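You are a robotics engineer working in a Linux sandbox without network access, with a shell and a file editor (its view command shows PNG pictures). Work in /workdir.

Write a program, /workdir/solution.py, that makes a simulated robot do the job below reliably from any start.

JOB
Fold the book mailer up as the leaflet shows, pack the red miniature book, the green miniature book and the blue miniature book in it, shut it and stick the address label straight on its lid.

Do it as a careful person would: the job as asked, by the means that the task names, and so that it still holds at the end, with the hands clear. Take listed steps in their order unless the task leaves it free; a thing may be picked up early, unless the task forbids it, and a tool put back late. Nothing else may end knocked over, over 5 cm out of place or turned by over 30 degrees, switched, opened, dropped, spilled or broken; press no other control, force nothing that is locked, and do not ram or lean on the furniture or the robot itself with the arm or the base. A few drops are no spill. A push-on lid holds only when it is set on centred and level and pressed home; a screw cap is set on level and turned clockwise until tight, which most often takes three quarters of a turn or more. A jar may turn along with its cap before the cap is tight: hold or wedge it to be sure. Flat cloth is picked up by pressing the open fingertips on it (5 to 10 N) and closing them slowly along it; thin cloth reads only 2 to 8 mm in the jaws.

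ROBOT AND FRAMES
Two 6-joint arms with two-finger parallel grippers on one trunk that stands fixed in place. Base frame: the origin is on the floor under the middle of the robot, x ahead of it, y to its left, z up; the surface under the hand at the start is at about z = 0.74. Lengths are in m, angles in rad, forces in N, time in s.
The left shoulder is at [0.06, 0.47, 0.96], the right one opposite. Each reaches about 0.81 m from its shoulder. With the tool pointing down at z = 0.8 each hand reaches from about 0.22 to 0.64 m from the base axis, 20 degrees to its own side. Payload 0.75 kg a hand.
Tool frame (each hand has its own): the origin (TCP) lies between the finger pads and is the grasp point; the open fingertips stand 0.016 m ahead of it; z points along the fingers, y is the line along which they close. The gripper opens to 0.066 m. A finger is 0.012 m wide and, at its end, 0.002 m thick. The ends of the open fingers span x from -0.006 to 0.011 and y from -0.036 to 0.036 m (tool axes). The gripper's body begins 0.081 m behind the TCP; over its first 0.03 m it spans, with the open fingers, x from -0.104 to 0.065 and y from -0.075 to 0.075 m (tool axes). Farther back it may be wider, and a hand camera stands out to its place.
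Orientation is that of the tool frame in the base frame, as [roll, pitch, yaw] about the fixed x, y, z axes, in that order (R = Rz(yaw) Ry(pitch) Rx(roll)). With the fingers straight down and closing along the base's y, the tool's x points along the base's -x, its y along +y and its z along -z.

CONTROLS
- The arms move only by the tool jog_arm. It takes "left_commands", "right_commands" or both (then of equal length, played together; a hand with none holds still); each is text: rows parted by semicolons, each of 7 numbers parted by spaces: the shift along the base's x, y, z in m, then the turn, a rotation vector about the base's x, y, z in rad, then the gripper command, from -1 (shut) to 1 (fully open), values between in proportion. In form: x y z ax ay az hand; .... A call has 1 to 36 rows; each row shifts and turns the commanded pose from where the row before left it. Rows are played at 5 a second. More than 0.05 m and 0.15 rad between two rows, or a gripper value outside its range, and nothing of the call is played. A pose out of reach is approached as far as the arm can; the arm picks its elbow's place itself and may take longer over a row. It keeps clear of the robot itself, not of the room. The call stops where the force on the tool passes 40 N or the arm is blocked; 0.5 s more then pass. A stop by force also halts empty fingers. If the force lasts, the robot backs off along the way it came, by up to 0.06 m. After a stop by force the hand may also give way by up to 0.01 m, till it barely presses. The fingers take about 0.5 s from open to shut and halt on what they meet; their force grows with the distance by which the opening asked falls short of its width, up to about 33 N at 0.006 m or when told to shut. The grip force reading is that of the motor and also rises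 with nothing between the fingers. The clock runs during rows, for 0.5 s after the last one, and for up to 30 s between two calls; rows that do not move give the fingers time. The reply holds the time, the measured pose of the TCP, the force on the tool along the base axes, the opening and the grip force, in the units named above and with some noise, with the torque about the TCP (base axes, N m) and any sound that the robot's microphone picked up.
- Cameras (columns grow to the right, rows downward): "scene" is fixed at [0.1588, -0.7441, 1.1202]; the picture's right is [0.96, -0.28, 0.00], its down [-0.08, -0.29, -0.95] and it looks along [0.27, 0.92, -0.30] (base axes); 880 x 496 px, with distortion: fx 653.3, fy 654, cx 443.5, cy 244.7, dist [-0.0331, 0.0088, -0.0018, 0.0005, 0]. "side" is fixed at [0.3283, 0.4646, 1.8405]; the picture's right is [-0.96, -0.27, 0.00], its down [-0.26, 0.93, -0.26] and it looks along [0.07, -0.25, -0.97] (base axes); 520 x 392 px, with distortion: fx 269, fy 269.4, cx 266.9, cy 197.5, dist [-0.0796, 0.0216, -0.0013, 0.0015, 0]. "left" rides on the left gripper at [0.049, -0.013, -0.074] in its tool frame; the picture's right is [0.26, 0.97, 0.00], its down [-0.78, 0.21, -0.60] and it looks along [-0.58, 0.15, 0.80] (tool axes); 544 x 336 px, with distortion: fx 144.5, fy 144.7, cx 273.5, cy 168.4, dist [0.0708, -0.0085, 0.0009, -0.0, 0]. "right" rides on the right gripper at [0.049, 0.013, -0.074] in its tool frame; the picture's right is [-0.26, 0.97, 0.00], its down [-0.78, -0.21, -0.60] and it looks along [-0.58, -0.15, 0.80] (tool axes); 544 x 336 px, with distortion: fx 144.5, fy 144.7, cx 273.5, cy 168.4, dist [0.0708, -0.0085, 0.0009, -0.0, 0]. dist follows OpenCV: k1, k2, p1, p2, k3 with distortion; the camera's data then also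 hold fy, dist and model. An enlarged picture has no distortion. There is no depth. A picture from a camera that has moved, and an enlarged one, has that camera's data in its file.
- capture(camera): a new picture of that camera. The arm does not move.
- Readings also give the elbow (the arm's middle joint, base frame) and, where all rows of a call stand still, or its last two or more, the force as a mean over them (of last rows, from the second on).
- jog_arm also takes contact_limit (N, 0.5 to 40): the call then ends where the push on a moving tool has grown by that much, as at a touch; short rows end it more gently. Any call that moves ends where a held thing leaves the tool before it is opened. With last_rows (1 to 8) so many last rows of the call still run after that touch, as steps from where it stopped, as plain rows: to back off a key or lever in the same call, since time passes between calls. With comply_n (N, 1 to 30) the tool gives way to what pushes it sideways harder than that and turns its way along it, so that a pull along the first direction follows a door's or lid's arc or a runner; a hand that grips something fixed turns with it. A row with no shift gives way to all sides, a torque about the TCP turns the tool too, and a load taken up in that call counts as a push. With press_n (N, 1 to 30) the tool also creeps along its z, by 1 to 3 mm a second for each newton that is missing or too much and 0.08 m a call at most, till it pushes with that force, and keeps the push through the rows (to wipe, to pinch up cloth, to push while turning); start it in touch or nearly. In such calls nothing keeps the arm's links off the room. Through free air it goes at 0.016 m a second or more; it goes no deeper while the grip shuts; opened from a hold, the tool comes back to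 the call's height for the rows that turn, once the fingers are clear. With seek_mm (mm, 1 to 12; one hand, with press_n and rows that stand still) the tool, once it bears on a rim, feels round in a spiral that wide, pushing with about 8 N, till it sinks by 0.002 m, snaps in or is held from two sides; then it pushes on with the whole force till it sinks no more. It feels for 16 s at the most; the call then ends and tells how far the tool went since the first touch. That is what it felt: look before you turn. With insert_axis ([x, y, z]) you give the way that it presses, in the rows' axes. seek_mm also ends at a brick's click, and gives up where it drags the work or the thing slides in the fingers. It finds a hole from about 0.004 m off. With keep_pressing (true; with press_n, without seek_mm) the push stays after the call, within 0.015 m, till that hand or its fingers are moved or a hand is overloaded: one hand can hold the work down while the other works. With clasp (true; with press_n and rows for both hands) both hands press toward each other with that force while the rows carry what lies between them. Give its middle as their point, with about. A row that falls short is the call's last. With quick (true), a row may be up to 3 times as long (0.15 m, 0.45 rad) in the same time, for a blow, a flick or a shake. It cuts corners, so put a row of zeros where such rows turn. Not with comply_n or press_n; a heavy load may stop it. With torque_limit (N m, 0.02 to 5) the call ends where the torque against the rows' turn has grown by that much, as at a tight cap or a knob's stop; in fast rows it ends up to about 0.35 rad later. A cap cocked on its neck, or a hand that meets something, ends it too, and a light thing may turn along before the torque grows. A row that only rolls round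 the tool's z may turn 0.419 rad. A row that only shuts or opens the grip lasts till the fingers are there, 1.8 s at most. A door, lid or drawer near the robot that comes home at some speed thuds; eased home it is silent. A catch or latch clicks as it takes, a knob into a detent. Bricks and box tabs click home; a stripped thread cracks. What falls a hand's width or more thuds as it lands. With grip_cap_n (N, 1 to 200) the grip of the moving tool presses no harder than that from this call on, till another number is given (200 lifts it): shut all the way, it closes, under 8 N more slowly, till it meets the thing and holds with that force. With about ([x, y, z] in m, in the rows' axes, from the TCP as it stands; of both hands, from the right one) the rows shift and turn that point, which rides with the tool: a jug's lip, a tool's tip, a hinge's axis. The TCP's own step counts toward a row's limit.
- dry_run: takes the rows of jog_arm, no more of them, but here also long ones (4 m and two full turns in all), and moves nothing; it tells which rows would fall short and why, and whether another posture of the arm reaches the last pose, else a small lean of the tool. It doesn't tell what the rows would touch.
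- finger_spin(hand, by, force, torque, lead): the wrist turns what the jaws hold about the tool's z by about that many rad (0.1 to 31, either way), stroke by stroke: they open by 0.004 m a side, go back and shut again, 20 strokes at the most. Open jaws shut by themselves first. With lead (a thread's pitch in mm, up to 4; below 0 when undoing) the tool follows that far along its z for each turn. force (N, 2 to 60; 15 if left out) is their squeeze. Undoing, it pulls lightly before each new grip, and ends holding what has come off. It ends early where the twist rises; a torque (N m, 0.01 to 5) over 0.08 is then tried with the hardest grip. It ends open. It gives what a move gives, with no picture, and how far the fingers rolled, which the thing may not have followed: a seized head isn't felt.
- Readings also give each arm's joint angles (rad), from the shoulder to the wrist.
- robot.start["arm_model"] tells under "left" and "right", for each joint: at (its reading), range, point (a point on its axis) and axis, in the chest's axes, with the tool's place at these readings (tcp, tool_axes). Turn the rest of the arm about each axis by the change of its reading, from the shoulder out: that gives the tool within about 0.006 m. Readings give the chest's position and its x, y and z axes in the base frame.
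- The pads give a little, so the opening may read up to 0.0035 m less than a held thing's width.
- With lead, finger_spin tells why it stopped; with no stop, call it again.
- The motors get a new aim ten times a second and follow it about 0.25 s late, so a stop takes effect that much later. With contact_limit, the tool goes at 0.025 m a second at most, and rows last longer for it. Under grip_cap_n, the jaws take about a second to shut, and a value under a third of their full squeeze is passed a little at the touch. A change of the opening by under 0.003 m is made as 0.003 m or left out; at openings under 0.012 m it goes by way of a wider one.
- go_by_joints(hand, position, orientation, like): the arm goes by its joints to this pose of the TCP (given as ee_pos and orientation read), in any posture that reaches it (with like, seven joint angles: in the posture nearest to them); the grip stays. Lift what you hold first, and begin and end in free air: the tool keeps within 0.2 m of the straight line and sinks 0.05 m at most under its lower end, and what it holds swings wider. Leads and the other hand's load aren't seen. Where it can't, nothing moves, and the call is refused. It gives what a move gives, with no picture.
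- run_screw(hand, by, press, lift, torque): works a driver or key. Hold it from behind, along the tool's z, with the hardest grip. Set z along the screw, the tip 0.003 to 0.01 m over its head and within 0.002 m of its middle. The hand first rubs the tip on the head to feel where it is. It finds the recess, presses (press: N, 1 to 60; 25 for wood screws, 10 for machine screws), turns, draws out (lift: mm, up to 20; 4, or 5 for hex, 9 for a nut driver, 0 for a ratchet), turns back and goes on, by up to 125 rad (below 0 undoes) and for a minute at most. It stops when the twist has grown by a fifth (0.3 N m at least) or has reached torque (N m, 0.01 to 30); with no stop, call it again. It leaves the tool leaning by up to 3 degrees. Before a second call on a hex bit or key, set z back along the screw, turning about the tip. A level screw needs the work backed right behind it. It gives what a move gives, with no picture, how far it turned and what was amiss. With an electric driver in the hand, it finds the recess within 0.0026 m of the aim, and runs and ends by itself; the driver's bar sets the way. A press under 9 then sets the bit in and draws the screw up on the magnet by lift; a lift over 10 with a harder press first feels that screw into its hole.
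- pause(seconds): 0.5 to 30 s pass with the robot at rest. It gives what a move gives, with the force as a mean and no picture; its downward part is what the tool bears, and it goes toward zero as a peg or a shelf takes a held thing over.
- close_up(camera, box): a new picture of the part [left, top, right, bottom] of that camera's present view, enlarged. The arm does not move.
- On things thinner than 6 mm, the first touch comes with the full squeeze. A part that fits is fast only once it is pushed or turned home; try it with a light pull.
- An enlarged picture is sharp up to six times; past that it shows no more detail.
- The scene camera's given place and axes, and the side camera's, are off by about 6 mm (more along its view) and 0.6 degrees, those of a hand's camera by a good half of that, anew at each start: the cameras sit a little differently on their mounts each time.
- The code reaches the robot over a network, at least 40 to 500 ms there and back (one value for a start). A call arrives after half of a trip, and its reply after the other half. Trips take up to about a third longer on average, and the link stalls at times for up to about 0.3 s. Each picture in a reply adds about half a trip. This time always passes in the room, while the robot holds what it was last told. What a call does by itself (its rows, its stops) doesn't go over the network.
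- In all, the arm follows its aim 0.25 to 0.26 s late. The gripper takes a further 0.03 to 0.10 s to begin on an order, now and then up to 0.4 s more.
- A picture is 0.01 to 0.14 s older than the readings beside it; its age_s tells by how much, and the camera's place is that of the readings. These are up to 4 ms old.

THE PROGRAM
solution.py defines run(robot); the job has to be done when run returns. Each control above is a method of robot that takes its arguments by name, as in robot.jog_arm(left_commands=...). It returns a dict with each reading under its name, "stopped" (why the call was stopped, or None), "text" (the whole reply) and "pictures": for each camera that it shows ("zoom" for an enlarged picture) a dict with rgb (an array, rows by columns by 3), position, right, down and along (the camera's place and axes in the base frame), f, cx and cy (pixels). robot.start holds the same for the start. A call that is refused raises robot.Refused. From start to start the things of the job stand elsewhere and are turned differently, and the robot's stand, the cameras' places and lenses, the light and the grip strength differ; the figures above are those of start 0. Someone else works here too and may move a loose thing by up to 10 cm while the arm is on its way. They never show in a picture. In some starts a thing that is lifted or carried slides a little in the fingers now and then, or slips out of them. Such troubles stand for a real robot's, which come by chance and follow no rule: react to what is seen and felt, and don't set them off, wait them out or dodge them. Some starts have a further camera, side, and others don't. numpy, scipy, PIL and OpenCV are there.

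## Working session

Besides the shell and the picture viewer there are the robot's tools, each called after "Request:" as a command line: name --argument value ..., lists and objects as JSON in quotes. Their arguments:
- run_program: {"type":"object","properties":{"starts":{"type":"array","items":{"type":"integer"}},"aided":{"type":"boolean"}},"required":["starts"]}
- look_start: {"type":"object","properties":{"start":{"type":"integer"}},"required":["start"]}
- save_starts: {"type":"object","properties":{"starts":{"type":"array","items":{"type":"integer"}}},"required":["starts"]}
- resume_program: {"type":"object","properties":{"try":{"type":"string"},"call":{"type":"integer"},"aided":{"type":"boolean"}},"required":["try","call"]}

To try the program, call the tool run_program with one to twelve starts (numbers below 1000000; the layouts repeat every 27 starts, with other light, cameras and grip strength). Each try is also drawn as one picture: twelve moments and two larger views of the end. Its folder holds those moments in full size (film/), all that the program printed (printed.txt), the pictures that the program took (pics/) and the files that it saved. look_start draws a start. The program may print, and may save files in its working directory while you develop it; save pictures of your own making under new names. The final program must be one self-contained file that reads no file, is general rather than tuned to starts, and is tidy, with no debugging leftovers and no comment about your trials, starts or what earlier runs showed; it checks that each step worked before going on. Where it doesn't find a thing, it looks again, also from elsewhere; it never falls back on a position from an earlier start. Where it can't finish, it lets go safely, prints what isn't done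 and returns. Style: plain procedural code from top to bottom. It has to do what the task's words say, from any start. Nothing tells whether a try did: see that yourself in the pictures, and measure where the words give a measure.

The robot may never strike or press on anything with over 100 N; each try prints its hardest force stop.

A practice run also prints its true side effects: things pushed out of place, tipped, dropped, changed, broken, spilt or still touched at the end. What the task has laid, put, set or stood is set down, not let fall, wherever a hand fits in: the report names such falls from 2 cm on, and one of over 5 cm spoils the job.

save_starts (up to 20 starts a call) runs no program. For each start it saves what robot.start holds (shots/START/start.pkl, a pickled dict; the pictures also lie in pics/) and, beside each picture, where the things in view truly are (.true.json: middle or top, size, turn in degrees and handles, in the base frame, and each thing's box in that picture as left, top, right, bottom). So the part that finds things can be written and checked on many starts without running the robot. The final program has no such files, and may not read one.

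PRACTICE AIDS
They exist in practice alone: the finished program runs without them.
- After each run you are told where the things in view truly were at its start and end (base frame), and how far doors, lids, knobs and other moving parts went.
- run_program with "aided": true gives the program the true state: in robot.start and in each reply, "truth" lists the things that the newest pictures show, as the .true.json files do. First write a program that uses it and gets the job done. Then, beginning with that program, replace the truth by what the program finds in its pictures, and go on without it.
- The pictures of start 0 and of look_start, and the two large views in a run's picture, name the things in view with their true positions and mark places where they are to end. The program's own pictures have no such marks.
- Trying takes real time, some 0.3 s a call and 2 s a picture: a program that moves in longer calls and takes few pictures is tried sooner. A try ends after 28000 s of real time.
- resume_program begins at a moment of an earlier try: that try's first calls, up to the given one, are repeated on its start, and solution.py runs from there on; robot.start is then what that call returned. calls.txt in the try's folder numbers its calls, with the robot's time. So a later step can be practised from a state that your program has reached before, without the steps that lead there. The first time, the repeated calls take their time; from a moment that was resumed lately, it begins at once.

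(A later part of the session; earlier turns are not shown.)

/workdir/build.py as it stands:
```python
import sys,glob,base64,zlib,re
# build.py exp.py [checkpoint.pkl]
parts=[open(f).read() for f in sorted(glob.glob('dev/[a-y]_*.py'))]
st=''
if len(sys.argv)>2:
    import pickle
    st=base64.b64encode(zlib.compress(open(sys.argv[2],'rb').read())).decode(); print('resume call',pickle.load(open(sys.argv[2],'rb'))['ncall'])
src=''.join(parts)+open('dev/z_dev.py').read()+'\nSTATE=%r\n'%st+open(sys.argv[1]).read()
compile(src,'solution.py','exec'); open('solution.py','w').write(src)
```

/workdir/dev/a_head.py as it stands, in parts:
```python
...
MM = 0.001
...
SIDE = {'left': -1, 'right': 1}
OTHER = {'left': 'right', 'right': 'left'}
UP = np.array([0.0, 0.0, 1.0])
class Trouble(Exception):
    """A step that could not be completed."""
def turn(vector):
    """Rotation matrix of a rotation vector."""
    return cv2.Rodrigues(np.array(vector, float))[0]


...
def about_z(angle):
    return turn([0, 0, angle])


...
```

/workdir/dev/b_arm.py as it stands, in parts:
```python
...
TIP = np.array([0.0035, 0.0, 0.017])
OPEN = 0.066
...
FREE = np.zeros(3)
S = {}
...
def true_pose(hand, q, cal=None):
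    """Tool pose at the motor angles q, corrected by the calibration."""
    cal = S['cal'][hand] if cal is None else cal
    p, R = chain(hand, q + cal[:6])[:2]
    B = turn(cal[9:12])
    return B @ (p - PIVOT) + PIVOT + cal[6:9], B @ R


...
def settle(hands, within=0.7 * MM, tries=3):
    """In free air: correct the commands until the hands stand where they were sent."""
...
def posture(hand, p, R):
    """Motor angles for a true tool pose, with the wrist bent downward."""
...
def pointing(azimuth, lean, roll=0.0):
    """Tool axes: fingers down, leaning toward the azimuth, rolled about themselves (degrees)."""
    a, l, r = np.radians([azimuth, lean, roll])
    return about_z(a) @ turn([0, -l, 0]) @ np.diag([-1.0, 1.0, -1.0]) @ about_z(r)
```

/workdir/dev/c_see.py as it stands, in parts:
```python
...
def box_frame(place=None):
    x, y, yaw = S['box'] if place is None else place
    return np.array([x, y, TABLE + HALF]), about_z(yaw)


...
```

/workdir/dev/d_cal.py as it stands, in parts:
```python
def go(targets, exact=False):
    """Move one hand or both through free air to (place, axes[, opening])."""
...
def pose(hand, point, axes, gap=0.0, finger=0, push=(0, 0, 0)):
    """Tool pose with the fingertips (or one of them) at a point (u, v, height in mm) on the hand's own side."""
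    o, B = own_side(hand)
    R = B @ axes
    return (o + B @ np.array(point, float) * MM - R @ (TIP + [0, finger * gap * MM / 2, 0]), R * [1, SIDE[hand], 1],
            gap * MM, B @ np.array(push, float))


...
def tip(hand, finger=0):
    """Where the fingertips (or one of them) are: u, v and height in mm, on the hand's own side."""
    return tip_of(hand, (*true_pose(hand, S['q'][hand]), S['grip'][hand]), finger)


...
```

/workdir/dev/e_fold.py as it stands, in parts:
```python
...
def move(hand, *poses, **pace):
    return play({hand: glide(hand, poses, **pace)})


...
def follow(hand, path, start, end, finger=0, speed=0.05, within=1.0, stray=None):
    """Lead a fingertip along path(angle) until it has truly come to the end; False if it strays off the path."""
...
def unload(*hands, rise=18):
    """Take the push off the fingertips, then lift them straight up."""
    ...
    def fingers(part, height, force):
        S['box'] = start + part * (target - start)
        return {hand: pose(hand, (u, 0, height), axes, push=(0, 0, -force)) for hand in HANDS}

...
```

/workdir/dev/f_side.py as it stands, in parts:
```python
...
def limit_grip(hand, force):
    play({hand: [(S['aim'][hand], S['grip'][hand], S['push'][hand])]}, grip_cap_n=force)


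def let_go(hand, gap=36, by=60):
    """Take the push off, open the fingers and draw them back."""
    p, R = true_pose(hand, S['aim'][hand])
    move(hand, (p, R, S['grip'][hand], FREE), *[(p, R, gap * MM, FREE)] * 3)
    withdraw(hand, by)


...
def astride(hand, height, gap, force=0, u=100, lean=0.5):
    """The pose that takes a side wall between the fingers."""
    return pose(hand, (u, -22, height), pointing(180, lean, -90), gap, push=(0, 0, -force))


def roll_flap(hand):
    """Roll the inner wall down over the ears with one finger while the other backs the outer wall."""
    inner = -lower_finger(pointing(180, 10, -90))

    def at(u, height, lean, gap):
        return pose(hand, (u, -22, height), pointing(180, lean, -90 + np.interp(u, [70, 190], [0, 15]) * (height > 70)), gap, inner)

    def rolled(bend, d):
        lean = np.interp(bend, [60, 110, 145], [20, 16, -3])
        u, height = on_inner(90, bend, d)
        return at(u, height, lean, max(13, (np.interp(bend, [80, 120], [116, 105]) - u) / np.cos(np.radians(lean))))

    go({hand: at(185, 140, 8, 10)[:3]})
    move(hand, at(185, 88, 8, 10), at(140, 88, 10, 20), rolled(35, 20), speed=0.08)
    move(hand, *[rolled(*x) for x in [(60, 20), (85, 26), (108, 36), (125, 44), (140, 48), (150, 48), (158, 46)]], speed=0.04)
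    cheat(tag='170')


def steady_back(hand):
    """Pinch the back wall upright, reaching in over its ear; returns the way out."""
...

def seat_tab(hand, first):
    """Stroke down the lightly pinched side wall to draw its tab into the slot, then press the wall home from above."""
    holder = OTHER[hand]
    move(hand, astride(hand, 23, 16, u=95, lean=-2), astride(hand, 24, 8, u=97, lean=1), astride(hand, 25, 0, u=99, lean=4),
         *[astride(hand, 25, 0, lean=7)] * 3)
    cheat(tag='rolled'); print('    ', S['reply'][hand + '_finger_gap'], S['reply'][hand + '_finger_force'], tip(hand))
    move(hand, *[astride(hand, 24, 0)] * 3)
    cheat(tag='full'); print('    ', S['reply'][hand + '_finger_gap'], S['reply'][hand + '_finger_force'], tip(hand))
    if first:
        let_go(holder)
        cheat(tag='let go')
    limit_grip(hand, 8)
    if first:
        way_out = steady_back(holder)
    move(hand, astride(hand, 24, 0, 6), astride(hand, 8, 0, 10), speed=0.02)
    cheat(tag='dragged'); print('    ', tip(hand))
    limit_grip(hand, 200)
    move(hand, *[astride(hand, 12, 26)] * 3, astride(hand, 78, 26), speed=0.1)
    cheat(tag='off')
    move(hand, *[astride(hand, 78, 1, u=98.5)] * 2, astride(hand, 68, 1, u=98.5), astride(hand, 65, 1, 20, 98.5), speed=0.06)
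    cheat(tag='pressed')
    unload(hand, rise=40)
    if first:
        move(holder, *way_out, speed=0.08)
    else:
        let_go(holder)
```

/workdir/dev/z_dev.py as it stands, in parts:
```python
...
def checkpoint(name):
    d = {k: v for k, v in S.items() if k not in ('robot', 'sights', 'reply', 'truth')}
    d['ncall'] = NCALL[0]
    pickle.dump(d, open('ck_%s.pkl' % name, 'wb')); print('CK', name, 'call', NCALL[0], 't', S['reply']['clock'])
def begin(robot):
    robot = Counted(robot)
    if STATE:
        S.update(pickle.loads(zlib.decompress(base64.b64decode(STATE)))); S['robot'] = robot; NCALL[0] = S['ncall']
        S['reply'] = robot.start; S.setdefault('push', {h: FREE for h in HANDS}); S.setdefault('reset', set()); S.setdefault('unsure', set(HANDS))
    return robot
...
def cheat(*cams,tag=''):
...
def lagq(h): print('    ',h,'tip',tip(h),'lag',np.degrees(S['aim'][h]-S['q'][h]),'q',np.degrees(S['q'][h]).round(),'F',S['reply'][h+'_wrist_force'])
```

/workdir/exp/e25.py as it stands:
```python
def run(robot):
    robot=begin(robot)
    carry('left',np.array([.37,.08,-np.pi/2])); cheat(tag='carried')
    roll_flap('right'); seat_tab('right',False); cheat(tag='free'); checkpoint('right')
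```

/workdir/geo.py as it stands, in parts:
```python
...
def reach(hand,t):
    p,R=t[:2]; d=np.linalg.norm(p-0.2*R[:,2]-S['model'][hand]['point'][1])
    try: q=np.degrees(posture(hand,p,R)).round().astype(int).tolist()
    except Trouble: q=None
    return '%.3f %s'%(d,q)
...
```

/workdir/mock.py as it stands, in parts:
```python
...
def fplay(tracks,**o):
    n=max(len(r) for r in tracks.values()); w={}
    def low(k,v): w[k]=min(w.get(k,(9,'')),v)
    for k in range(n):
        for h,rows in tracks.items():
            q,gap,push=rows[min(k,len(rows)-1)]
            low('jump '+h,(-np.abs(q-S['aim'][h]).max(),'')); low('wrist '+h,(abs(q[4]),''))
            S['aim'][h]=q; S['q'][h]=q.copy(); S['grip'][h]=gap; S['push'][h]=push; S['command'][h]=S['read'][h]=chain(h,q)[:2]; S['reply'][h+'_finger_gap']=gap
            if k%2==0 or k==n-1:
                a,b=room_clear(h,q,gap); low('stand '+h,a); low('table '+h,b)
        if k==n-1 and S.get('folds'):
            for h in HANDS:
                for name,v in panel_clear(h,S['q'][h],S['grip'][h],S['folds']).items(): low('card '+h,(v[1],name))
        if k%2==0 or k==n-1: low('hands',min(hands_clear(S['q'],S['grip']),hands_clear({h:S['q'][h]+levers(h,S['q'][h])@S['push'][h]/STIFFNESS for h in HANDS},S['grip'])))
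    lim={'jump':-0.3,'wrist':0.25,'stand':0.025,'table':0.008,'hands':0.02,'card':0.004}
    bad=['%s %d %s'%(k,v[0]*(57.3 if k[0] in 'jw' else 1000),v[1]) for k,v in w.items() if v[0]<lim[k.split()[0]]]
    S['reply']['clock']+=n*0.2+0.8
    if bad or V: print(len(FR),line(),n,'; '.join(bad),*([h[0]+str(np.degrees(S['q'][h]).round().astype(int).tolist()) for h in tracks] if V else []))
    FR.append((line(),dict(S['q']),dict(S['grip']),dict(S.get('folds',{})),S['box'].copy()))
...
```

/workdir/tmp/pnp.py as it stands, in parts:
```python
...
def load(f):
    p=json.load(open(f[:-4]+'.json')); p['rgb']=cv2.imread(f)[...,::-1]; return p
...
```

Request:
resume_program --try "runs/061_start15" --call 207 --aided true

```text
start 15: the program ran to its end; ended at 446 s after 22 calls; force stops 0; side effects: none; picture: runs/063_start15/film.png
truly, at the start (base frame, m): book mailer middle [0.338, 0.037, 0.741], turned -91.0 degrees; miniature book middle [0.586, 0.341, 0.76], turned 4.0 degrees; book mailer inside top [0.342, 0.036, 0.743], turned -91.0 degrees; miniature book middle [0.572, 0.448, 0.76], turned 7.0 degrees; miniature book middle [0.559, 0.555, 0.76], turned 10.0 degrees; address label middle [0.358, -0.263, 0.815], turned -94.0 degrees; book mailer back wall middle [0.422, 0.036, 0.741], turned to -0.0 degrees (shut 90.0, open 0.0); book mailer right outer wall middle [0.337, -0.098, 0.741], turned to -0.0 degrees (shut 90.0, open 0.0); book mailer front wall middle [0.256, 0.037, 0.741], turned to 0.0 degrees (shut 90.0, open 0.0); book mailer right back ear middle [0.419, -0.087, 0.741], turned to 0.0 degrees (shut 90.0, open 0.0); book mailer right front ear middle [0.256, -0.085, 0.741], turned to -0.0 degrees (shut 90.0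, open 0.0); book mailer right wall top middle [0.337, -0.133, 0.741], turned to -0.0 degrees (shut 90.0, open 0.0); book mailer lid middle [0.503, 0.035, 0.741], turned to -0.0 degrees (shut 90.0, open 0.0); book mailer right inner wall middle [0.336, -0.167, 0.741], turned to -0.0 degrees (shut 90.0, open 0.0); book mailer right lid wing middle [0.502, -0.08, 0.741], turned to 0.0 degrees (shut 90.0, open 0.0); book mailer left outer wall middle [0.34, 0.172, 0.741], turned to -0.0 degrees (shut 90.0, open 0.0)
truly, at the end (base frame, m): book mailer middle [0.373, 0.079, 0.741], turned -90.0 degrees; miniature book middle [0.586, 0.341, 0.76], turned 4.0 degrees; book mailer inside top [0.377, 0.079, 0.743], turned -90.0 degrees; miniature book middle [0.572, 0.448, 0.76], turned 7.0 degrees; miniature book middle [0.559, 0.555, 0.76], turned 10.0 degrees; address label middle [0.358, -0.263, 0.815], turned -94.0 degrees; book mailer left wall top middle [0.373, 0.18, 0.805], turned to 90.1 degrees (shut 90.0, open 0.0); book mailer right wall top middle [0.373, -0.021, 0.804], turned to 94.6 degrees (shut 90.0, open 0.0); book mailer left front ear middle [0.344, 0.179, 0.771], turned to 89.7 degrees (shut 90.0, open 0.0); book mailer right lid wing middle [0.431, -0.035, 0.854], turned to -14.5 degrees (shut 90.0, open 0.0); book mailer left inner wall middle [0.373, 0.176, 0.774], turned to 89.2 degrees (shut 90.0, open 0.0); book mailer left outer wall middle [0.373, 0.183, 0.773], turned to 89.6 degrees (shut 90.0, open 0.0); book mailer right inner wall middle [0.373, -0.017, 0.773], turned to 84.8 degrees (shut 90.0, open 0.0); book mailer right outer wall middle [0.373, -0.024, 0.773], turned to 89.6 degrees (shut 90.0, open 0.0); book mailer right back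 ear middle [0.402, -0.021, 0.772], turned to 89.8 degrees (shut 90.0, open 0.0); book mailer left back ear middle [0.402, 0.179, 0.772], turned to 89.6 degrees (shut 90.0, open 0.0)
truly, parts that move: book mailer back wall turns from 90 (shut) to 0 (open) degrees: -0 at the start, -0 to 89.8 on the way, 89.8 at the end; book mailer right outer wall turns from 90 (shut) to 0 (open) degrees: -0 at the start, -0 to 90.1 on the way, 89.6 at the end; book mailer front wall turns from 90 (shut) to 0 (open) degrees: 0 at the start, 0 to 90.6 on the way, 90.3 at the end; book mailer right back ear turns from 90 (shut) to 0 (open) degrees: 0 at the start, 0 to 101 on the way, 89.8 at the end; book mailer right front ear turns from 90 (shut) to 0 (open) degrees: -0 at the start, -0 to 101 on the way, 89.8 at the end; book mailer right wall top turns from 90 (shut) to 0 (open) degrees: -0 at the start, -0 to 97.6 on the way, 94.6 at the end; book mailer lid turns from 90 (shut) to 0 (open) degrees: -0 at the start, -0.2 to -0 on the way, -0.2 at the end; book mailer right inner wall turns from 90 (shut) to 0 (open) degrees: -0 at the start, -0 to 109.9 on the way, 84.8 at the end
  carried B=90 F=90 LBE=90 LFE=90 LI=89 LO=90 LT=90 RBE=101 RFE=101 RO=45 RT=27 RW=-14 | [372.   80.6 -90. ]
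  170 B=90 F=91 LBE=90 LFE=90 LI=89 LO=90 LT=90 RBE=91 RFE=91 RI=54 RO=89 RT=98 RW=-14 | [374.1  81.8 -89.3]
  rolled B=89 F=91 LBE=90 LFE=90 LI=89 LO=90 LT=90 RBE=89 RFE=89 RI=95 RO=89 RT=76 RW=-14 | [374.4  81.7 -89.2]
     0.0132 23.1 [ 97.  -17.3  33.3]
  full B=90 F=91 LBE=90 LFE=90 LI=89 LO=90 LT=90 RBE=89 RFE=89 RI=97 RO=89 RT=75 RW=-14 | [374.   81.  -89.5]
     0.013 23.6 [ 97.2 -17.4  32.8]
  dragged B=89 F=91 LBE=90 LFE=90 LI=89 LO=90 LT=90 RBE=89 RFE=89 RI=100 RO=89 RT=73 RW=-14 | [373.4  80.1 -89.7]
     [ 96.2 -20.3   9.3]
  off B=90 F=90 LBE=90 LFE=90 LI=89 LO=90 LT=90 RBE=90 RFE=90 RI=103 RO=90 RT=76 RW=-14 | [373.   79.4 -90. ]
   TEXT 224 ['heard: click']
  pressed B=89 F=90 LBE=90 LFE=90 LI=89 LO=90 LT=90 RBE=90 RFE=90 RI=85 RO=90 RT=95 RW=-14 | [373.   79.3 -90. ]
  free B=90 F=90 LBE=90 LFE=90 LI=89 LO=90 LT=90 RBE=90 RFE=90 RI=85 RO=90 RT=95 RW=-14 | [373.1  79.3 -90. ]
CK right call 229 t 444.9
```

```bash
cd /workdir
python3 - <<'E'
s=open('dev/f_side.py').read()
i=s.index("def seat_tab")
s=s[:i]+'''def jaws(hand):
    return S['reply'][hand + '_finger_gap'] / MM


def close_wall(hand):
    """Squeeze the side wall shut low down; rolling the hand meanwhile lifts the tab along the floor to its slot."""
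    for _ in range(4):
        middle = 104.5 - jaws(hand) / 2
        limit_grip(hand, 8)
        move(hand, *[astride(hand, 17, 0, 6, middle, -3)] * 3, astride(hand, 17, 0, 0, middle, -3))
        print('    low', jaws(hand), tip(hand))
        middle = 104.5 - jaws(hand) / 2
        limit_grip(hand, 200)
        move(hand, *[astride(hand, 17 + 2 * f, 0, 0, middle + f * (100 - middle), -3 + 10 * f) for f in (0.2, 0.4, 0.6, 0.8, 1, 1, 1)])
        cheat(tag='rolled'); print('    ', jaws(hand), S['reply'][hand + '_finger_force'], tip(hand))
        if jaws(hand) < 9.6:
            break
    move(hand, *[astride(hand, 19, 0)] * 3)
    cheat(tag='full'); print('    ', jaws(hand), tip(hand))


def seat_tab(hand, first):
    """Stroke down the lightly pinched side wall to draw its tab into the slot, then press the wall home from above."""
    holder = OTHER[hand]
    if first:
        let_go(holder)
        cheat(tag='let go')
    limit_grip(hand, 8)
    if first:
        way_out = steady_back(holder)
    move(hand, astride(hand, 19, 0, 6), astride(hand, 6, 0, 10), speed=0.02)
    cheat(tag='dragged'); print('    ', jaws(hand), tip(hand))
    limit_grip(hand, 200)
    move(hand, *[astride(hand, 12, 26)] * 3, astride(hand, 78, 26), speed=0.1)
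    cheat(tag='off')
    move(hand, *[astride(hand, 78, 1, u=98.5)] * 2, astride(hand, 68, 1, u=98.5), astride(hand, 65, 1, 18, 98.5), speed=0.06)
    cheat(tag='pressed')
    unload(hand, rise=40)
    if first:
        move(holder, *way_out, speed=0.08)
    else:
        let_go(holder)
'''
s=s.replace("cheat(tag='170')","cheat(tag='158'); lagq(hand); print(jaws(hand))")
open('dev/f_side.py','w').write(s)
E
sed -i "s/roll_flap('right'); /roll_flap('right'); close_wall('right'); /" exp/e25.py; sed -i "s/S\['reply'\]\[h+'_finger_gap'\]=gap/S['reply'][h+'_finger_gap']=max(gap,.004)/" mock.py; python3 build.py exp/e25.py runs/061_start15/ck_raised.pkl && python3 mock.py -q
```

```text
resume call 207
5 close_wall:954 4 card right 3 right inner
6 limit_grip:850 1 card right 3 right inner
7 close_wall:958 8 card right -11 right inner
8 close_wall:962 4 card right -4 right inner
9 limit_grip:850 1 card right -4 right inner
10 seat_tab:975 5 card right -12 right inner
11 limit_grip:850 1 card right -12 right inner
time 36.8
```

Request:
resume_program --try "runs/061_start15" --call 207 --aided true

```text
start 15: the program ran to its end; ended at 473 s after 40 calls; force stops 0; side effects: none; picture: runs/064_start15/film.png
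truly, at the start (base frame, m): book mailer middle [0.338, 0.037, 0.741], turned -91.0 degrees; miniature book middle [0.586, 0.341, 0.76], turned 4.0 degrees; book mailer inside top [0.342, 0.036, 0.743], turned -91.0 degrees; miniature book middle [0.572, 0.448, 0.76], turned 7.0 degrees; miniature book middle [0.559, 0.555, 0.76], turned 10.0 degrees; address label middle [0.358, -0.263, 0.815], turned -94.0 degrees; book mailer back wall middle [0.422, 0.036, 0.741], turned to -0.0 degrees (shut 90.0, open 0.0); book mailer right outer wall middle [0.337, -0.098, 0.741], turned to -0.0 degrees (shut 90.0, open 0.0); book mailer front wall middle [0.256, 0.037, 0.741], turned to 0.0 degrees (shut 90.0, open 0.0); book mailer right back ear middle [0.419, -0.087, 0.741], turned to 0.0 degrees (shut 90.0, open 0.0); book mailer right front ear middle [0.256, -0.085, 0.741], turned to -0.0 degrees (shut 90.0, open 0.0); book mailer right wall top middle [0.337, -0.133, 0.741], turned to -0.0 degrees (shut 90.0, open 0.0); book mailer lid middle [0.503, 0.035, 0.741], turned to -0.0 degrees (shut 90.0, open 0.0); book mailer right inner wall middle [0.336, -0.167, 0.741], turned to -0.0 degrees (shut 90.0, open 0.0); book mailer right lid wing middle [0.502, -0.08, 0.741], turned to 0.0 degrees (shut 90.0, open 0.0); book mailer left outer wall middle [0.34, 0.172, 0.741], turned to -0.0 degrees (shut 90.0, open 0.0)
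truly, at the end (base frame, m): book mailer middle [0.368, 0.074, 0.741], turned -92.0 degrees; miniature book middle [0.586, 0.341, 0.76], turned 4.0 degrees; book mailer inside top [0.372, 0.074, 0.743], turned -92.0 degrees; miniature book middle [0.572, 0.448, 0.76], turned 7.0 degrees; miniature book middle [0.559, 0.555, 0.76], turned 10.0 degrees; address label middle [0.358, -0.263, 0.815], turned -94.0 degrees; book mailer left wall top middle [0.371, 0.174, 0.805], turned to 90.2 degrees (shut 90.0, open 0.0); book mailer right wall top middle [0.365, -0.026, 0.804], turned to 94.1 degrees (shut 90.0, open 0.0); book mailer left front ear middle [0.342, 0.175, 0.771], turned to 89.7 degrees (shut 90.0, open 0.0); book mailer left inner wall middle [0.371, 0.17, 0.774], turned to 89.2 degrees (shut 90.0, open 0.0); book mailer left outer wall middle [0.371, 0.178, 0.773], turned to 89.6 degrees (shut 90.0, open 0.0); book mailer right lid wing middle [0.422, -0.042, 0.854], turned to -14.5 degrees (shut 90.0, open 0.0); book mailer right inner wall middle [0.365, -0.022, 0.773], turned to 85.3 degrees (shut 90.0, open 0.0); book mailer right outer wall middle [0.365, -0.029, 0.773], turned to 89.6 degrees (shut 90.0, open 0.0); book mailer left lid wing middle [0.423, 0.187, 0.854], turned to 0.8 degrees (shut 90.0, open 0.0); book mailer left back ear middle [0.4, 0.173, 0.772], turned to 89.6 degrees (shut 90.0, open 0.0)
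truly, parts that move: book mailer back wall turns from 90 (shut) to 0 (open) degrees: -0 at the start, -0 to 89.8 on the way, 89.8 at the end; book mailer right outer wall turns from 90 (shut) to 0 (open) degrees: -0 at the start, -0 to 90.5 on the way, 89.6 at the end; book mailer front wall turns from 90 (shut) to 0 (open) degrees: 0 at the start, 0 to 90.6 on the way, 90.4 at the end; book mailer right back ear turns from 90 (shut) to 0 (open) degrees: 0 at the start, 0 to 101 on the way, 89.5 at the end; book mailer right front ear turns from 90 (shut) to 0 (open) degrees: -0 at the start, -0 to 101 on the way, 90 at the end; book mailer right wall top turns from 90 (shut) to 0 (open) degrees: -0 at the start, -0 to 98.9 on the way, 94.1 at the end; book mailer lid turns from 90 (shut) to 0 (open) degrees: -0 at the start, -0.2 to -0 on the way, -0.2 at the end; book mailer right inner wall turns from 90 (shut) to 0 (open) degrees: -0 at the start, -0 to 110.6 on the way, 85.3 at the end
  carried B=90 F=90 LBE=90 LFE=90 LI=89 LO=90 LT=90 RBE=101 RFE=101 RO=45 RT=27 RW=-14 | [372.   80.6 -90. ]
  158 B=90 F=91 LBE=90 LFE=90 LI=89 LO=90 LT=90 RBE=95 RFE=96 RI=52 RO=90 RT=99 RW=-14 | [372.4  80.7 -90.2]
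     right tip [ 90.2 -16.7  30.8] lag [ 0.6  0.8  0.  -0.4  0.4  0.8] q [  58.   52.   60.   -2.   71. -124.] F [8.2, 15.5, 0.2]
27.5
    low 25.0 [ 91.1 -14.6  20.8]
  rolled B=89 F=91 LBE=90 LFE=90 LI=89 LO=90 LT=90 RBE=90 RFE=90 RI=111 RO=90 RT=69 RW=-14 | [371.8  78.7 -90.6]
     10.1 22.7 [ 98.1 -15.3  21.9]
   TEXT 220 ['heard: click']
    low 9.1 [100.5 -18.2  19.4]
  rolled B=90 F=90 LBE=90 LFE=90 LI=89 LO=90 LT=90 RBE=90 RFE=90 RI=102 RO=90 RT=79 RW=-14 | [370.5  77.2 -91.4]
     9.799999999999999 23.1 [ 98.2 -15.6  19. ]
    low 9.1 [100.5 -17.7  18. ]
  rolled B=90 F=90 LBE=90 LFE=90 LI=89 LO=90 LT=90 RBE=90 RFE=90 RI=104 RO=90 RT=77 RW=-14 | [368.2  74.9 -92.2]
     9.799999999999999 22.9 [ 98.3 -15.9  17.6]
    low 9.1 [101.2 -19.3  17.5]
  rolled B=90 F=90 LBE=90 LFE=90 LI=89 LO=90 LT=90 RBE=90 RFE=90 RI=106 RO=90 RT=74 RW=-14 | [365.5  72.3 -93.2]
     9.799999999999999 22.7 [ 98.3 -16.3  17. ]
  full B=89 F=90 LBE=90 LFE=90 LI=89 LO=90 LT=90 RBE=90 RFE=90 RI=105 RO=90 RT=75 RW=-14 | [362.9  70.9 -94. ]
     8.399999999999999 [ 99.  -15.3  18.8]
  dragged B=89 F=90 LBE=90 LFE=90 LI=89 LO=90 LT=90 RBE=90 RFE=90 RI=103 RO=90 RT=77 RW=-14 | [363.   70.3 -94.6]
     9.4 [ 99.6 -18.1   4.3]
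  off B=90 F=90 LBE=90 LFE=90 LI=89 LO=90 LT=90 RBE=90 RFE=90 RI=101 RO=90 RT=78 RW=-14 | [363.2  70.3 -94.5]
  pressed B=89 F=90 LBE=90 LFE=90 LI=89 LO=90 LT=90 RBE=90 RFE=90 RI=85 RO=90 RT=95 RW=-14 | [363.4  70.7 -94.3]
  free B=90 F=90 LBE=90 LFE=90 LI=89 LO=90 LT=90 RBE=90 RFE=90 RI=85 RO=90 RT=94 RW=-14 | [368.1  74.  -91.8]
CK right call 247 t 471.9
```

```bash
cd /workdir
sed -i 's/if jaws(hand) < 9.6:/if jaws(hand) < 11:/' dev/f_side.py && python3 - <<'E'
import json,glob
for n in (15,0,7):
    for f in sorted(glob.glob('shots/%d/pics/*.true.json'%n)):
        T=json.load(open(f))
        for t in (T if isinstance(T,list) else T.get('things',T)):
            if n==15 and 'left' in f or ('goal' in json.dumps(t) and 'right' in f): print(n,f[-20:],json.dumps(t)[:420])
E
ls shots/15/pics
```

```text
15 s/000_left.true.json {"name": "book mailer", "centre": [0.338, 0.037, 0.741], "size": [0.206, 0.103, 0.003], "yaw": -91.0, "tilt": 0, "foot_top_z": [0.74, 0.743], "box": [17, -11, 171, 71]}
15 s/000_left.true.json {"name": "miniature book", "centre": [0.586, 0.341, 0.76], "size": [0.054, 0.078, 0.016], "yaw": 4.0, "tilt": 0, "foot_top_z": [0.752, 0.768], "box": [240, 151, 266, 168]}
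15 s/000_left.true.json {"name": "book mailer inside", "top": [0.342, 0.036, 0.743], "size": [0.162, 0.076], "yaw": -91.0}
15 s/000_left.true.json {"name": "miniature book", "centre": [0.572, 0.448, 0.76], "size": [0.054, 0.078, 0.016], "yaw": 7.0, "tilt": 0, "foot_top_z": [0.752, 0.768], "box": [274, 152, 301, 168]}
15 s/000_left.true.json {"name": "miniature book", "centre": [0.559, 0.555, 0.76], "size": [0.054, 0.078, 0.016], "yaw": 10.0, "tilt": 0, "foot_top_z": [0.752, 0.768], "box": [306, 152, 334, 169]}
15 s/000_left.true.json {"name": "address label", "centre": [0.358, -0.263, 0.815], "size": [0.06, 0.08, 0.0], "yaw": -94.0, "tilt": 0, "foot_top_z": [0.814, 0.816]}
15 s/000_left.true.json {"name": "book mailer back wall", "centre": [0.422, 0.036, 0.741], "moves": "turns", "axis": [-0.01, -1.0, 0.0], "pivot": [0.39, 0.036, 0.741], "now": -0.0, "shut_open": [90.0, 0.0], "box": [47, 40, 175, 101]}
15 s/000_left.true.json {"name": "book mailer right outer wall", "centre": [0.337, -0.098, 0.741], "moves": "turns", "axis": [-1.0, 0.01, 0.0], "pivot": [0.337, -0.067, 0.741], "now": -0.0, "shut_open": [90.0, 0.0], "box": [-20, -11, 44, 39]}
15 s/000_left.true.json {"name": "book mailer front wall", "centre": [0.256, 0.037, 0.741], "moves": "turns", "axis": [0.01, 1.0, 0.0], "pivot": [0.287, 0.037, 0.741], "now": 0.0, "shut_open": [90.0, 0.0]}
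15 s/000_left.true.json {"name": "book mailer right back ear", "centre": [0.419, -0.087, 0.741], "handles": [[0.415, -0.104, 0.741]], "moves": "turns", "axis": [-1.0, 0.01, 0.0], "pivot": [0.421, -0.064, 0.741], "now": 0.0, "shut_open": [90.0, 0.0], "box": [15, 35, 66, 78]}
15 s/000_left.true.json {"name": "book mailer right front ear", "centre": [0.256, -0.085, 0.741], "handles": [[0.259, -0.102, 0.741]], "moves": "turns", "axis": [-1.0, 0.01, 0.0], "pivot": [0.254, -0.063, 0.741], "now": -0.0, "shut_open": [90.0, 0.0]}
15 s/000_left.true.json {"name": "book mailer right wall top", "centre": [0.337, -0.133, 0.741], "moves": "turns", "axis": [-1.0, 0.01, 0.0], "pivot": [0.337, -0.13, 0.741], "now": -0.0, "shut_open": [90.0, 0.0], "box": [-20, -2, -3, 26]}
15 s/000_left.true.json {"name": "book mailer lid", "centre": [0.503, 0.035, 0.741], "moves": "turns", "axis": [-0.01, -1.0, 0.0], "pivot": [0.453, 0.035, 0.741], "now": -0.0, "shut_open": [90.0, 0.0], "box": [73, 80, 178, 135]}
15 s/000_left.true.json {"name": "book mailer right inner wall", "centre": [0.336, -0.167, 0.741], "handles": [[0.336, -0.191, 0.741]], "moves": "turns", "axis": [-1.0, 0.01, 0.0], "pivot": [0.337, -0.137, 0.741], "now": -0.0, "shut_open": [90.0, 0.0], "box": [-20, 5, -8, 25]}
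15 s/000_left.true.json {"name": "book mailer right lid wing", "centre": [0.502, -0.08, 0.741], "handles": [[0.511, -0.103, 0.741]], "moves": "turns", "axis": [-1.0, 0.01, 0.0], "pivot": [0.5, -0.057, 0.741], "now": 0.0, "shut_open": [90.0, 0.0], "box": [53, 80, 95, 123]}
15 s/000_left.true.json {"name": "book mailer left outer wall", "centre": [0.34, 0.172, 0.741], "moves": "turns", "axis": [1.0, -0.01, 0.0], "pivot": [0.339, 0.14, 0.741], "now": -0.0, "shut_open": [90.0, 0.0], "box": [155, -3, 202, 78]}
000_left.json
000_left.png
000_left.true.json
000_right.json
000_right.png
000_right.true.json
000_scene.json
000_scene.png
000_scene.true.json
000_side.json
000_side.png
000_side.true.json
```

View /workdir/start0/pics/000_scene.png

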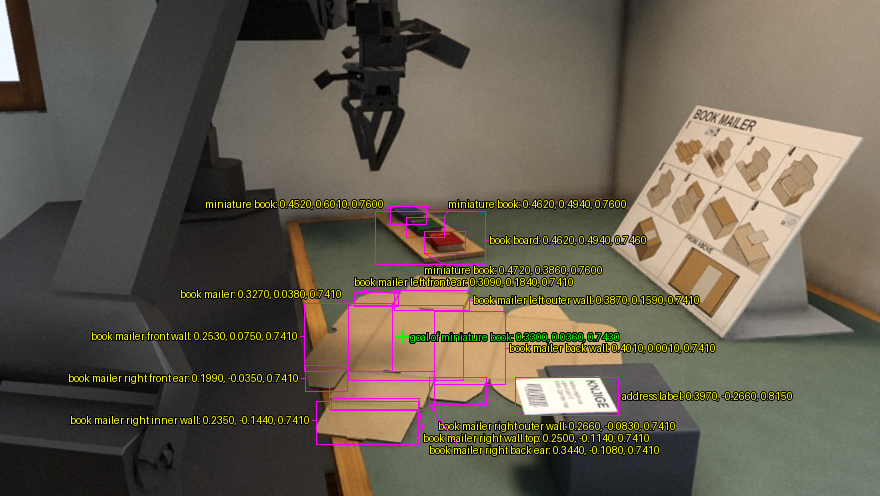

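```bash
cd /workdir && cat lib.py; cat tmp/lay.py | head -40; cat > tmp/books.py <<'E'
exec(open('lib.py').read()); exec(open('geo.py').read())
import json,glob,pickle
S.update(pickle.load(open('runs/063_start15/ck_right.pkl','rb')))
for n in range(27):
    T={}
    for f in glob.glob('shots/%d/pics/*.true.json'%n):
        for t in json.load(open(f)):
            if t['name'] in('miniature book','book board','address label') or 'feeder' in t['name']: T[(t['name'],tuple(t['centre']))]=t
    out=[]
    for (name,c),t in sorted(T.items()):
        if name!='miniature book': continue
        ok=''
        for lean in (18,0):
          for flip in (90,-90):
            R=pointing(t['yaw']+flip,lean,180); p=np.array(c)+[0,0,0]-R@TIP
            try: q=posture('left',p,R); d=np.linalg.norm(p-0.2*R[:,2]-S['model']['left']['point'][1]); ok+='+' if d<.585 else '?'
            except Trouble: ok+='-'
          ok+=' '
        out.append('%.2f %.2f %4d %s'%(c[0],c[1],t['yaw'],ok))
    print('%2d'%n,'|'.join(out))
E
python3 tmp/books.py
```

```text
import glob
for _f in sorted(glob.glob('/workdir/dev/[a-y]_*.py')): exec(compile(open(_f).read(),_f,'exec'))
import pickle
np.set_printoptions(precision=1,suppress=True,linewidth=200)
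exec(open('/workdir/geo.py').read())
exec(open('lib.py').read())
import json
def things(n):
    T={}
    for f in glob.glob('shots/%d/pics/*.true.json'%n):
        for t in json.load(open(f))['things']:
            if 'centre' in t: T[(t['name'],tuple(t['centre']))]=t
    return list(T.values())
if __name__=='__main__':
  ims=[]
  for n in range(27):
    im=np.full((300,220,3),255,'u1')
    def px(P): return np.round(np.c_[(P[:,0]-.12)*280,(0.66-P[:,1])*280]*8).astype('i4')
    T=things(n)
    for t in T:
        if t['name'].startswith('book mailer'): continue
        a,b=np.array(t['size'][:2])/2; P=np.array([[a,b],[-a,b],[-a,-b],[a,-b]])@about_z(np.radians(t['yaw']))[:2,:2].T+t['centre'][:2]
        cv2.polylines(im,[px(P)],True,(0,0,200) if 'book' in t['name'] else (0,0,0),1,cv2.LINE_AA,3)
    m=[t for t in T if t['name']=='book mailer'][0]
    for p in PANELS.values(): cv2.polylines(im,[px(p['outline']@about_z(np.radians(m['yaw']))[:2,:2].T+m['centre'][:2])],True,(30,130,200),1,cv2.LINE_AA,3)
    for x in (.17,.41): cv2.polylines(im,[px(np.array([[x,-1],[x,1]]))],False,(200,200,200),1,cv2.LINE_AA,3)
    cv2.polylines(im,[px(np.array([[0,0],[1,0.]]))],False,(200,200,200),1,cv2.LINE_AA,3)
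    cv2.putText(im,str(n),(3,14),0,.5,(0,0,0)); im[:,-1]=0; im[-1]=0; ims.append(im)
  cv2.imwrite('tmp/a.png',np.vstack([np.hstack(ims[i:i+9]) for i in (0,9,18)]))
  print({t['name']:t['size'] for t in things(7) if 'mailer' not in t['name']})Traceback (most recent call last):
  File "/workdir/tmp/books.py", line 8, in <module>
    if t['name'] in('miniature book','book board','address label') or 'feeder' in t['name']: T[(t['name'],tuple(t['centre']))]=t
       ~^^^^^^^^
TypeError: string indices must be integers, not 'str'
```

```bash
cd /workdir && sed -i "s/json.load(open(f)):/json.load(open(f))['things']:/" tmp/books.py && python3 tmp/books.py && python3 tmp/lay.py
```

```text
 0 0.45 0.60    9 ++ ++ |0.46 0.49    6 ++ ++ |0.47 0.39    3 ++ ++ 
 1 0.38 0.59 -166 ++ ++ |0.41 0.48 -163 ++ ++ |0.45 0.38 -160 ++ ++ 
 2 0.51 0.49 -131 ++ ++ |0.59 0.43 -128 +? ++ |0.68 0.36 -125 +- -- 
 3 0.38 0.54 -170 ++ ++ |0.41 0.44 -167 ++ ++ |0.43 0.33 -164 ++ ++ 
 4 0.54 0.47 -153 ++ ++ |0.60 0.38 -150 +? ++ |0.65 0.29 -147 +- -- 
 5 0.32 0.42   97 ++ ++ |0.43 0.43   94 ++ ++ |0.54 0.43   91 ++ ++ 
 6 0.26 0.53  -87 ++ ++ |0.37 0.55  -84 ++ -+ |0.48 0.56  -81 -+ -+ 
 7 0.50 0.32  -25 ++ ++ |0.54 0.42  -22 ++ ++ |0.58 0.52  -19 ++ ++ 
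 8 0.41 0.44   85 +- +- |0.52 0.43   82 +- +- |0.62 0.41   79 -- +- 
 9 0.51 0.33  -40 ++ ++ |0.57 0.41  -37 ++ ++ |0.64 0.50  -34 +- ++ 
10 0.42 0.43 -118 ++ ++ |0.52 0.38 -115 ++ ++ |0.61 0.34 -112 +- -+ 
11 0.53 0.54   14 ++ ++ |0.55 0.43   11 ++ ++ |0.57 0.32    8 ++ ++ 
12 0.36 0.37  -66 ++ ++ |0.45 0.42  -63 ++ ++ |0.55 0.47  -60 ++ ++ 
13 0.41 0.42  135 ++ ++ |0.49 0.50  132 ++ ++ |0.57 0.57  129 ++ ++ 
14 0.40 0.48 -101 ++ ++ |0.50 0.47  -98 ++ -+ |0.61 0.45  -95 -- -+ 
15 0.56 0.56   10 ++ ++ |0.57 0.45    7 ++ ++ |0.59 0.34    4 ++ ++ 
16 0.42 0.38  107 ++ ++ |0.52 0.41  104 ++ ++ |0.63 0.43  101 -+ ++ 
17 0.49 0.41  -76 ++ ++ |0.59 0.44  -73 +- ++ |0.70 0.47  -70 +- -- 
18 0.42 0.57   29 ++ ++ |0.46 0.47   26 ++ ++ |0.51 0.37   23 ++ ++ 
19 0.41 0.38  -82 ++ ++ |0.52 0.41  -79 ++ ++ |0.62 0.43  -76 +- ++ 
20 0.57 0.34 -178 ++ ++ |0.57 0.45  179 ++ ++ |0.57 0.55  176 ++ ++ 
21 0.42 0.36  131 ++ ++ |0.50 0.43  128 ++ ++ |0.59 0.50  125 ?+ ++ 
22 0.39 0.49   77 ++ ++ |0.49 0.46   74 ++ ++ |0.59 0.43   71 -+ ++ 
23 0.48 0.52 -170 ++ ++ |0.50 0.42 -167 ++ ++ |0.53 0.31 -164 ++ ++ 
24 0.44 0.52    5 ++ ++ |0.44 0.42    2 ++ ++ |0.44 0.31   -1 ++ ++ 
25 0.38 0.47  -98 ++ -+ |0.48 0.46  -95 -+ -+ |0.59 0.45  -92 -- -+ 
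26 0.39 0.35  -32 ++ ++ |0.44 0.45  -29 ++ ++ |0.49 0.54  -26 ++ ++ 
{'miniature book': [0.054, 0.078, 0.016], 'address label': [0.06, 0.08, 0.0], 'book board': [0.12, 0.32, 0.012]}
```

View /workdir/tmp/a.png

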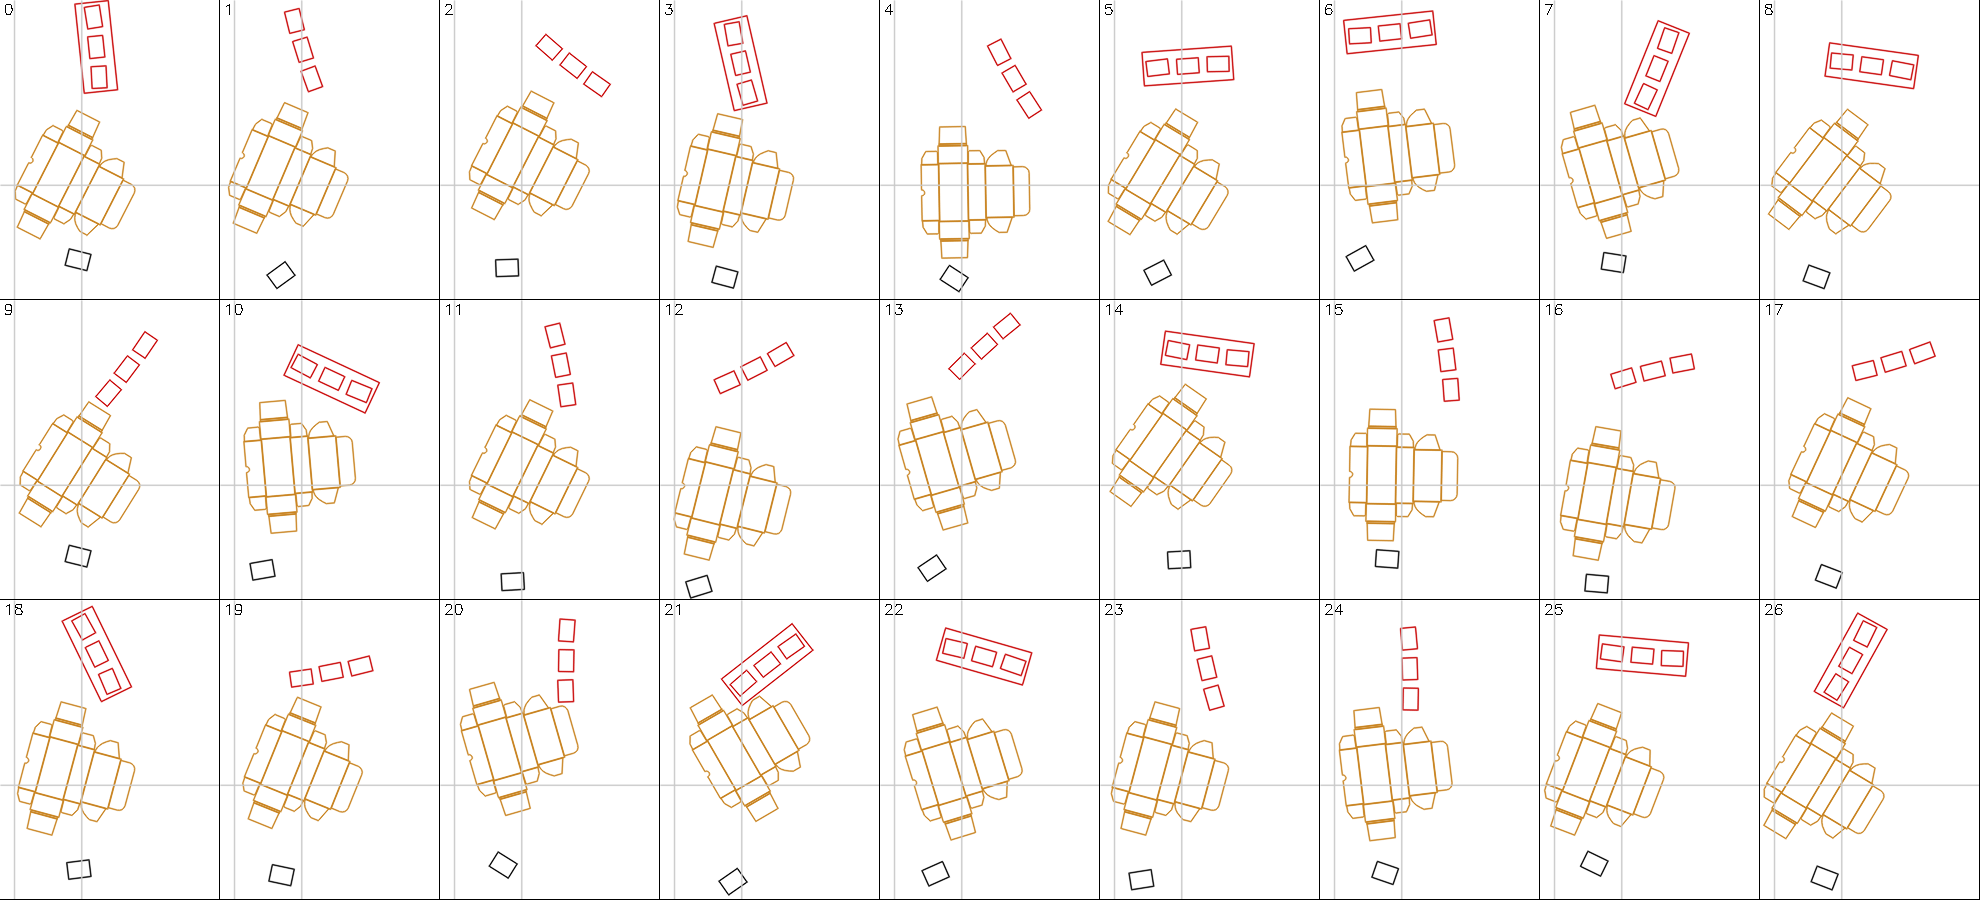

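```bash
cd /workdir
cat > dev/g_pack.py <<'E'

# ---------------------------------------------------------------- packing the books

BOOK = np.array([54.0, 78.0, 16.0])
PACKING_LEAN = 18


def comfortable(hand, p, R):
    """Whether a tool pose lies well within the arm's reach."""
    try:
        q = posture(hand, p, R)
    except Trouble:
        return False
    return np.linalg.norm(p - 0.2 * R[:, 2] - S['model'][hand]['point'][1]) < 0.585 and q[4] > 0.2 and abs(q[5]) < 2.98


def book_grip(hand, top, yaw):
    """Tool axes across a book, as near as the arm allows to those that it is packed with."""
    ways = [(abs(lean - PACKING_LEAN) + 1.2 * abs(skew) + 2 * abs(tilt), end, lean, skew, tilt) for end in (90, -90)
            for lean in (18, 24, 12, 6, 0) for skew in (0, 5, -5, 10, -10) for tilt in (0, 5, -5)]
    for _, end, lean, skew, tilt in sorted(ways):
        azimuth = np.degrees(yaw) + end + skew
        R = turn(about_z(np.radians(azimuth))[:, 0] * np.radians(tilt)) @ pointing(azimuth, lean, 180)
        if all(comfortable(hand, top + height * MM * UP - R @ TIP, R) for height in (-10, 60)):
            return R
    raise Trouble('a book is out of reach')


def take_book(hand, top, yaw, depth):
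    """Pick a book up across its width, with the fingertips so many mm below its top."""
    R = book_grip(hand, top, yaw)

    def at(height, gap=OPEN):
        return top + height * MM * UP - R @ TIP, R, gap, FREE

    go({hand: at(60)[:3]})
    move(hand, at(8), speed=0.1)
    settle([hand])
    move(hand, at(-depth), speed=0.04)
    settle([hand], tries=1)
    limit_grip(hand, 14)
    move(hand, *[at(-depth, 0)] * 5)
    print('   grip', jaws(hand), (true_pose(hand, S['q'][hand])[0] + R @ TIP - top) * 1000)
    move(hand, at(15, 0), speed=0.05)
    move(hand, at(60, 0), speed=0.15)


def in_mailer(hand, u, height, gap, force=0):
    return pose(hand, (u, 4, height), pointing(90, PACKING_LEAN, 180), gap, push=(0, 0, -force))


def lay_book(hand, u, depth):
    """Set the held book down on the mailer's floor and let go of it."""
    rest = 3 + BOOK[2] - depth
    go({hand: pose(hand, (u + 90, -20, 125), pointing(90, PACKING_LEAN, 180))[:3]})
    move(hand, in_mailer(hand, u, 100, 0), speed=0.12)
    settle([hand])
    move(hand, in_mailer(hand, u, rest + 24, 0), speed=0.08)
    settle([hand])
    move(hand, in_mailer(hand, u, rest, 0), in_mailer(hand, u, rest, 0, 3), speed=0.04)
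    print('   down', jaws(hand), tip(hand))
    move(hand, *[in_mailer(hand, u, rest + 1, 61)] * 3, in_mailer(hand, u, 32, 61), speed=0.06)


def push_book(hand, start, end):
    """Push a book along the mailer's floor with the shut fingers."""
    behind = np.sign(start - end) * (BOOK[0] / 2 + 6)
    move(hand, *[in_mailer(hand, start + behind * 1.25, 32, 0)] * 2, in_mailer(hand, start + behind * 1.25, 9, 0), speed=0.08)
    follow(hand, lambda u: in_mailer(hand, np.sign(end) * u + behind, 9, 0), abs(start) - 8, abs(end), speed=0.04)
    print('   pushed', tip(hand))
    move(hand, in_mailer(hand, end + behind * 1.3, 30, 0), speed=0.08)
E
cat >> dev/z_dev.py <<'E'
def books_in_box():
    o,B=box_frame()
    for t in S.get('truth',[]):
        if t['name']=='miniature book':
            x=B.T@(np.array(t['centre'])-o)/MM
            if abs(x[0])<150: print('     book',x,'yaw %.0f tilt %d'%((t['yaw']-np.degrees(S['box'][2])+90)%180-90,t['tilt']))
E
cat > exp/e27.py <<'E'
def run(robot):
    robot=begin(robot); h='left'
    go({'right':pose('right',(230,-40,150),pointing(180,20,-60),56)[:3]})
    go({h:pose(h,(150,-40,150),pointing(120,20,120),66)[:3]})
    for k,(x,y,yaw) in enumerate([(.586,.341,4),(.572,.448,7),(.559,.555,10)]):
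        depth=10 if k<2 else 7
        take_book(h,np.array([x,y,.768]),np.radians(yaw),depth)
        u=(-28,28,0)[k]
        lay_book(h,u,depth)
        if k<2: push_book(h,u,u/28*58)
        move(h,in_mailer(h,0,100,S['grip'][h]/MM),pose(h,(90,-20,125),pointing(90,18,180),66),speed=.15)
        cheat(h,tag='book'); books_in_box()
    limit_grip(h,200); checkpoint('packed')
E
python3 build.py exp/e27.py runs/063_start15/ck_right.pkl && python3 mock.py -q
```

```text
resume call 229
3 take_book:1023 3 table left 6 finger-board
4 take_book:1025 3 table left -11 finger-board
5 limit_grip:850 1 table left -11 finger-board
6 take_book:1028 5 table left -11 finger-board
7 take_book:1030 3 table left -3 finger-board
19 take_book:1023 3 table left 6 finger-board
20 take_book:1025 3 table left -11 finger-board
21 limit_grip:850 1 table left -11 finger-board
22 take_book:1028 5 table left -11 finger-board
23 take_book:1030 3 table left -3 finger-board
35 take_book:1023 3 table left 6 finger-board
36 take_book:1025 2 table left -8 finger-board
37 limit_grip:850 1 table left -8 finger-board
38 take_book:1028 5 table left -8 finger-board
39 take_book:1030 3 table left -1 finger-board
time 116.59999999999997
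```

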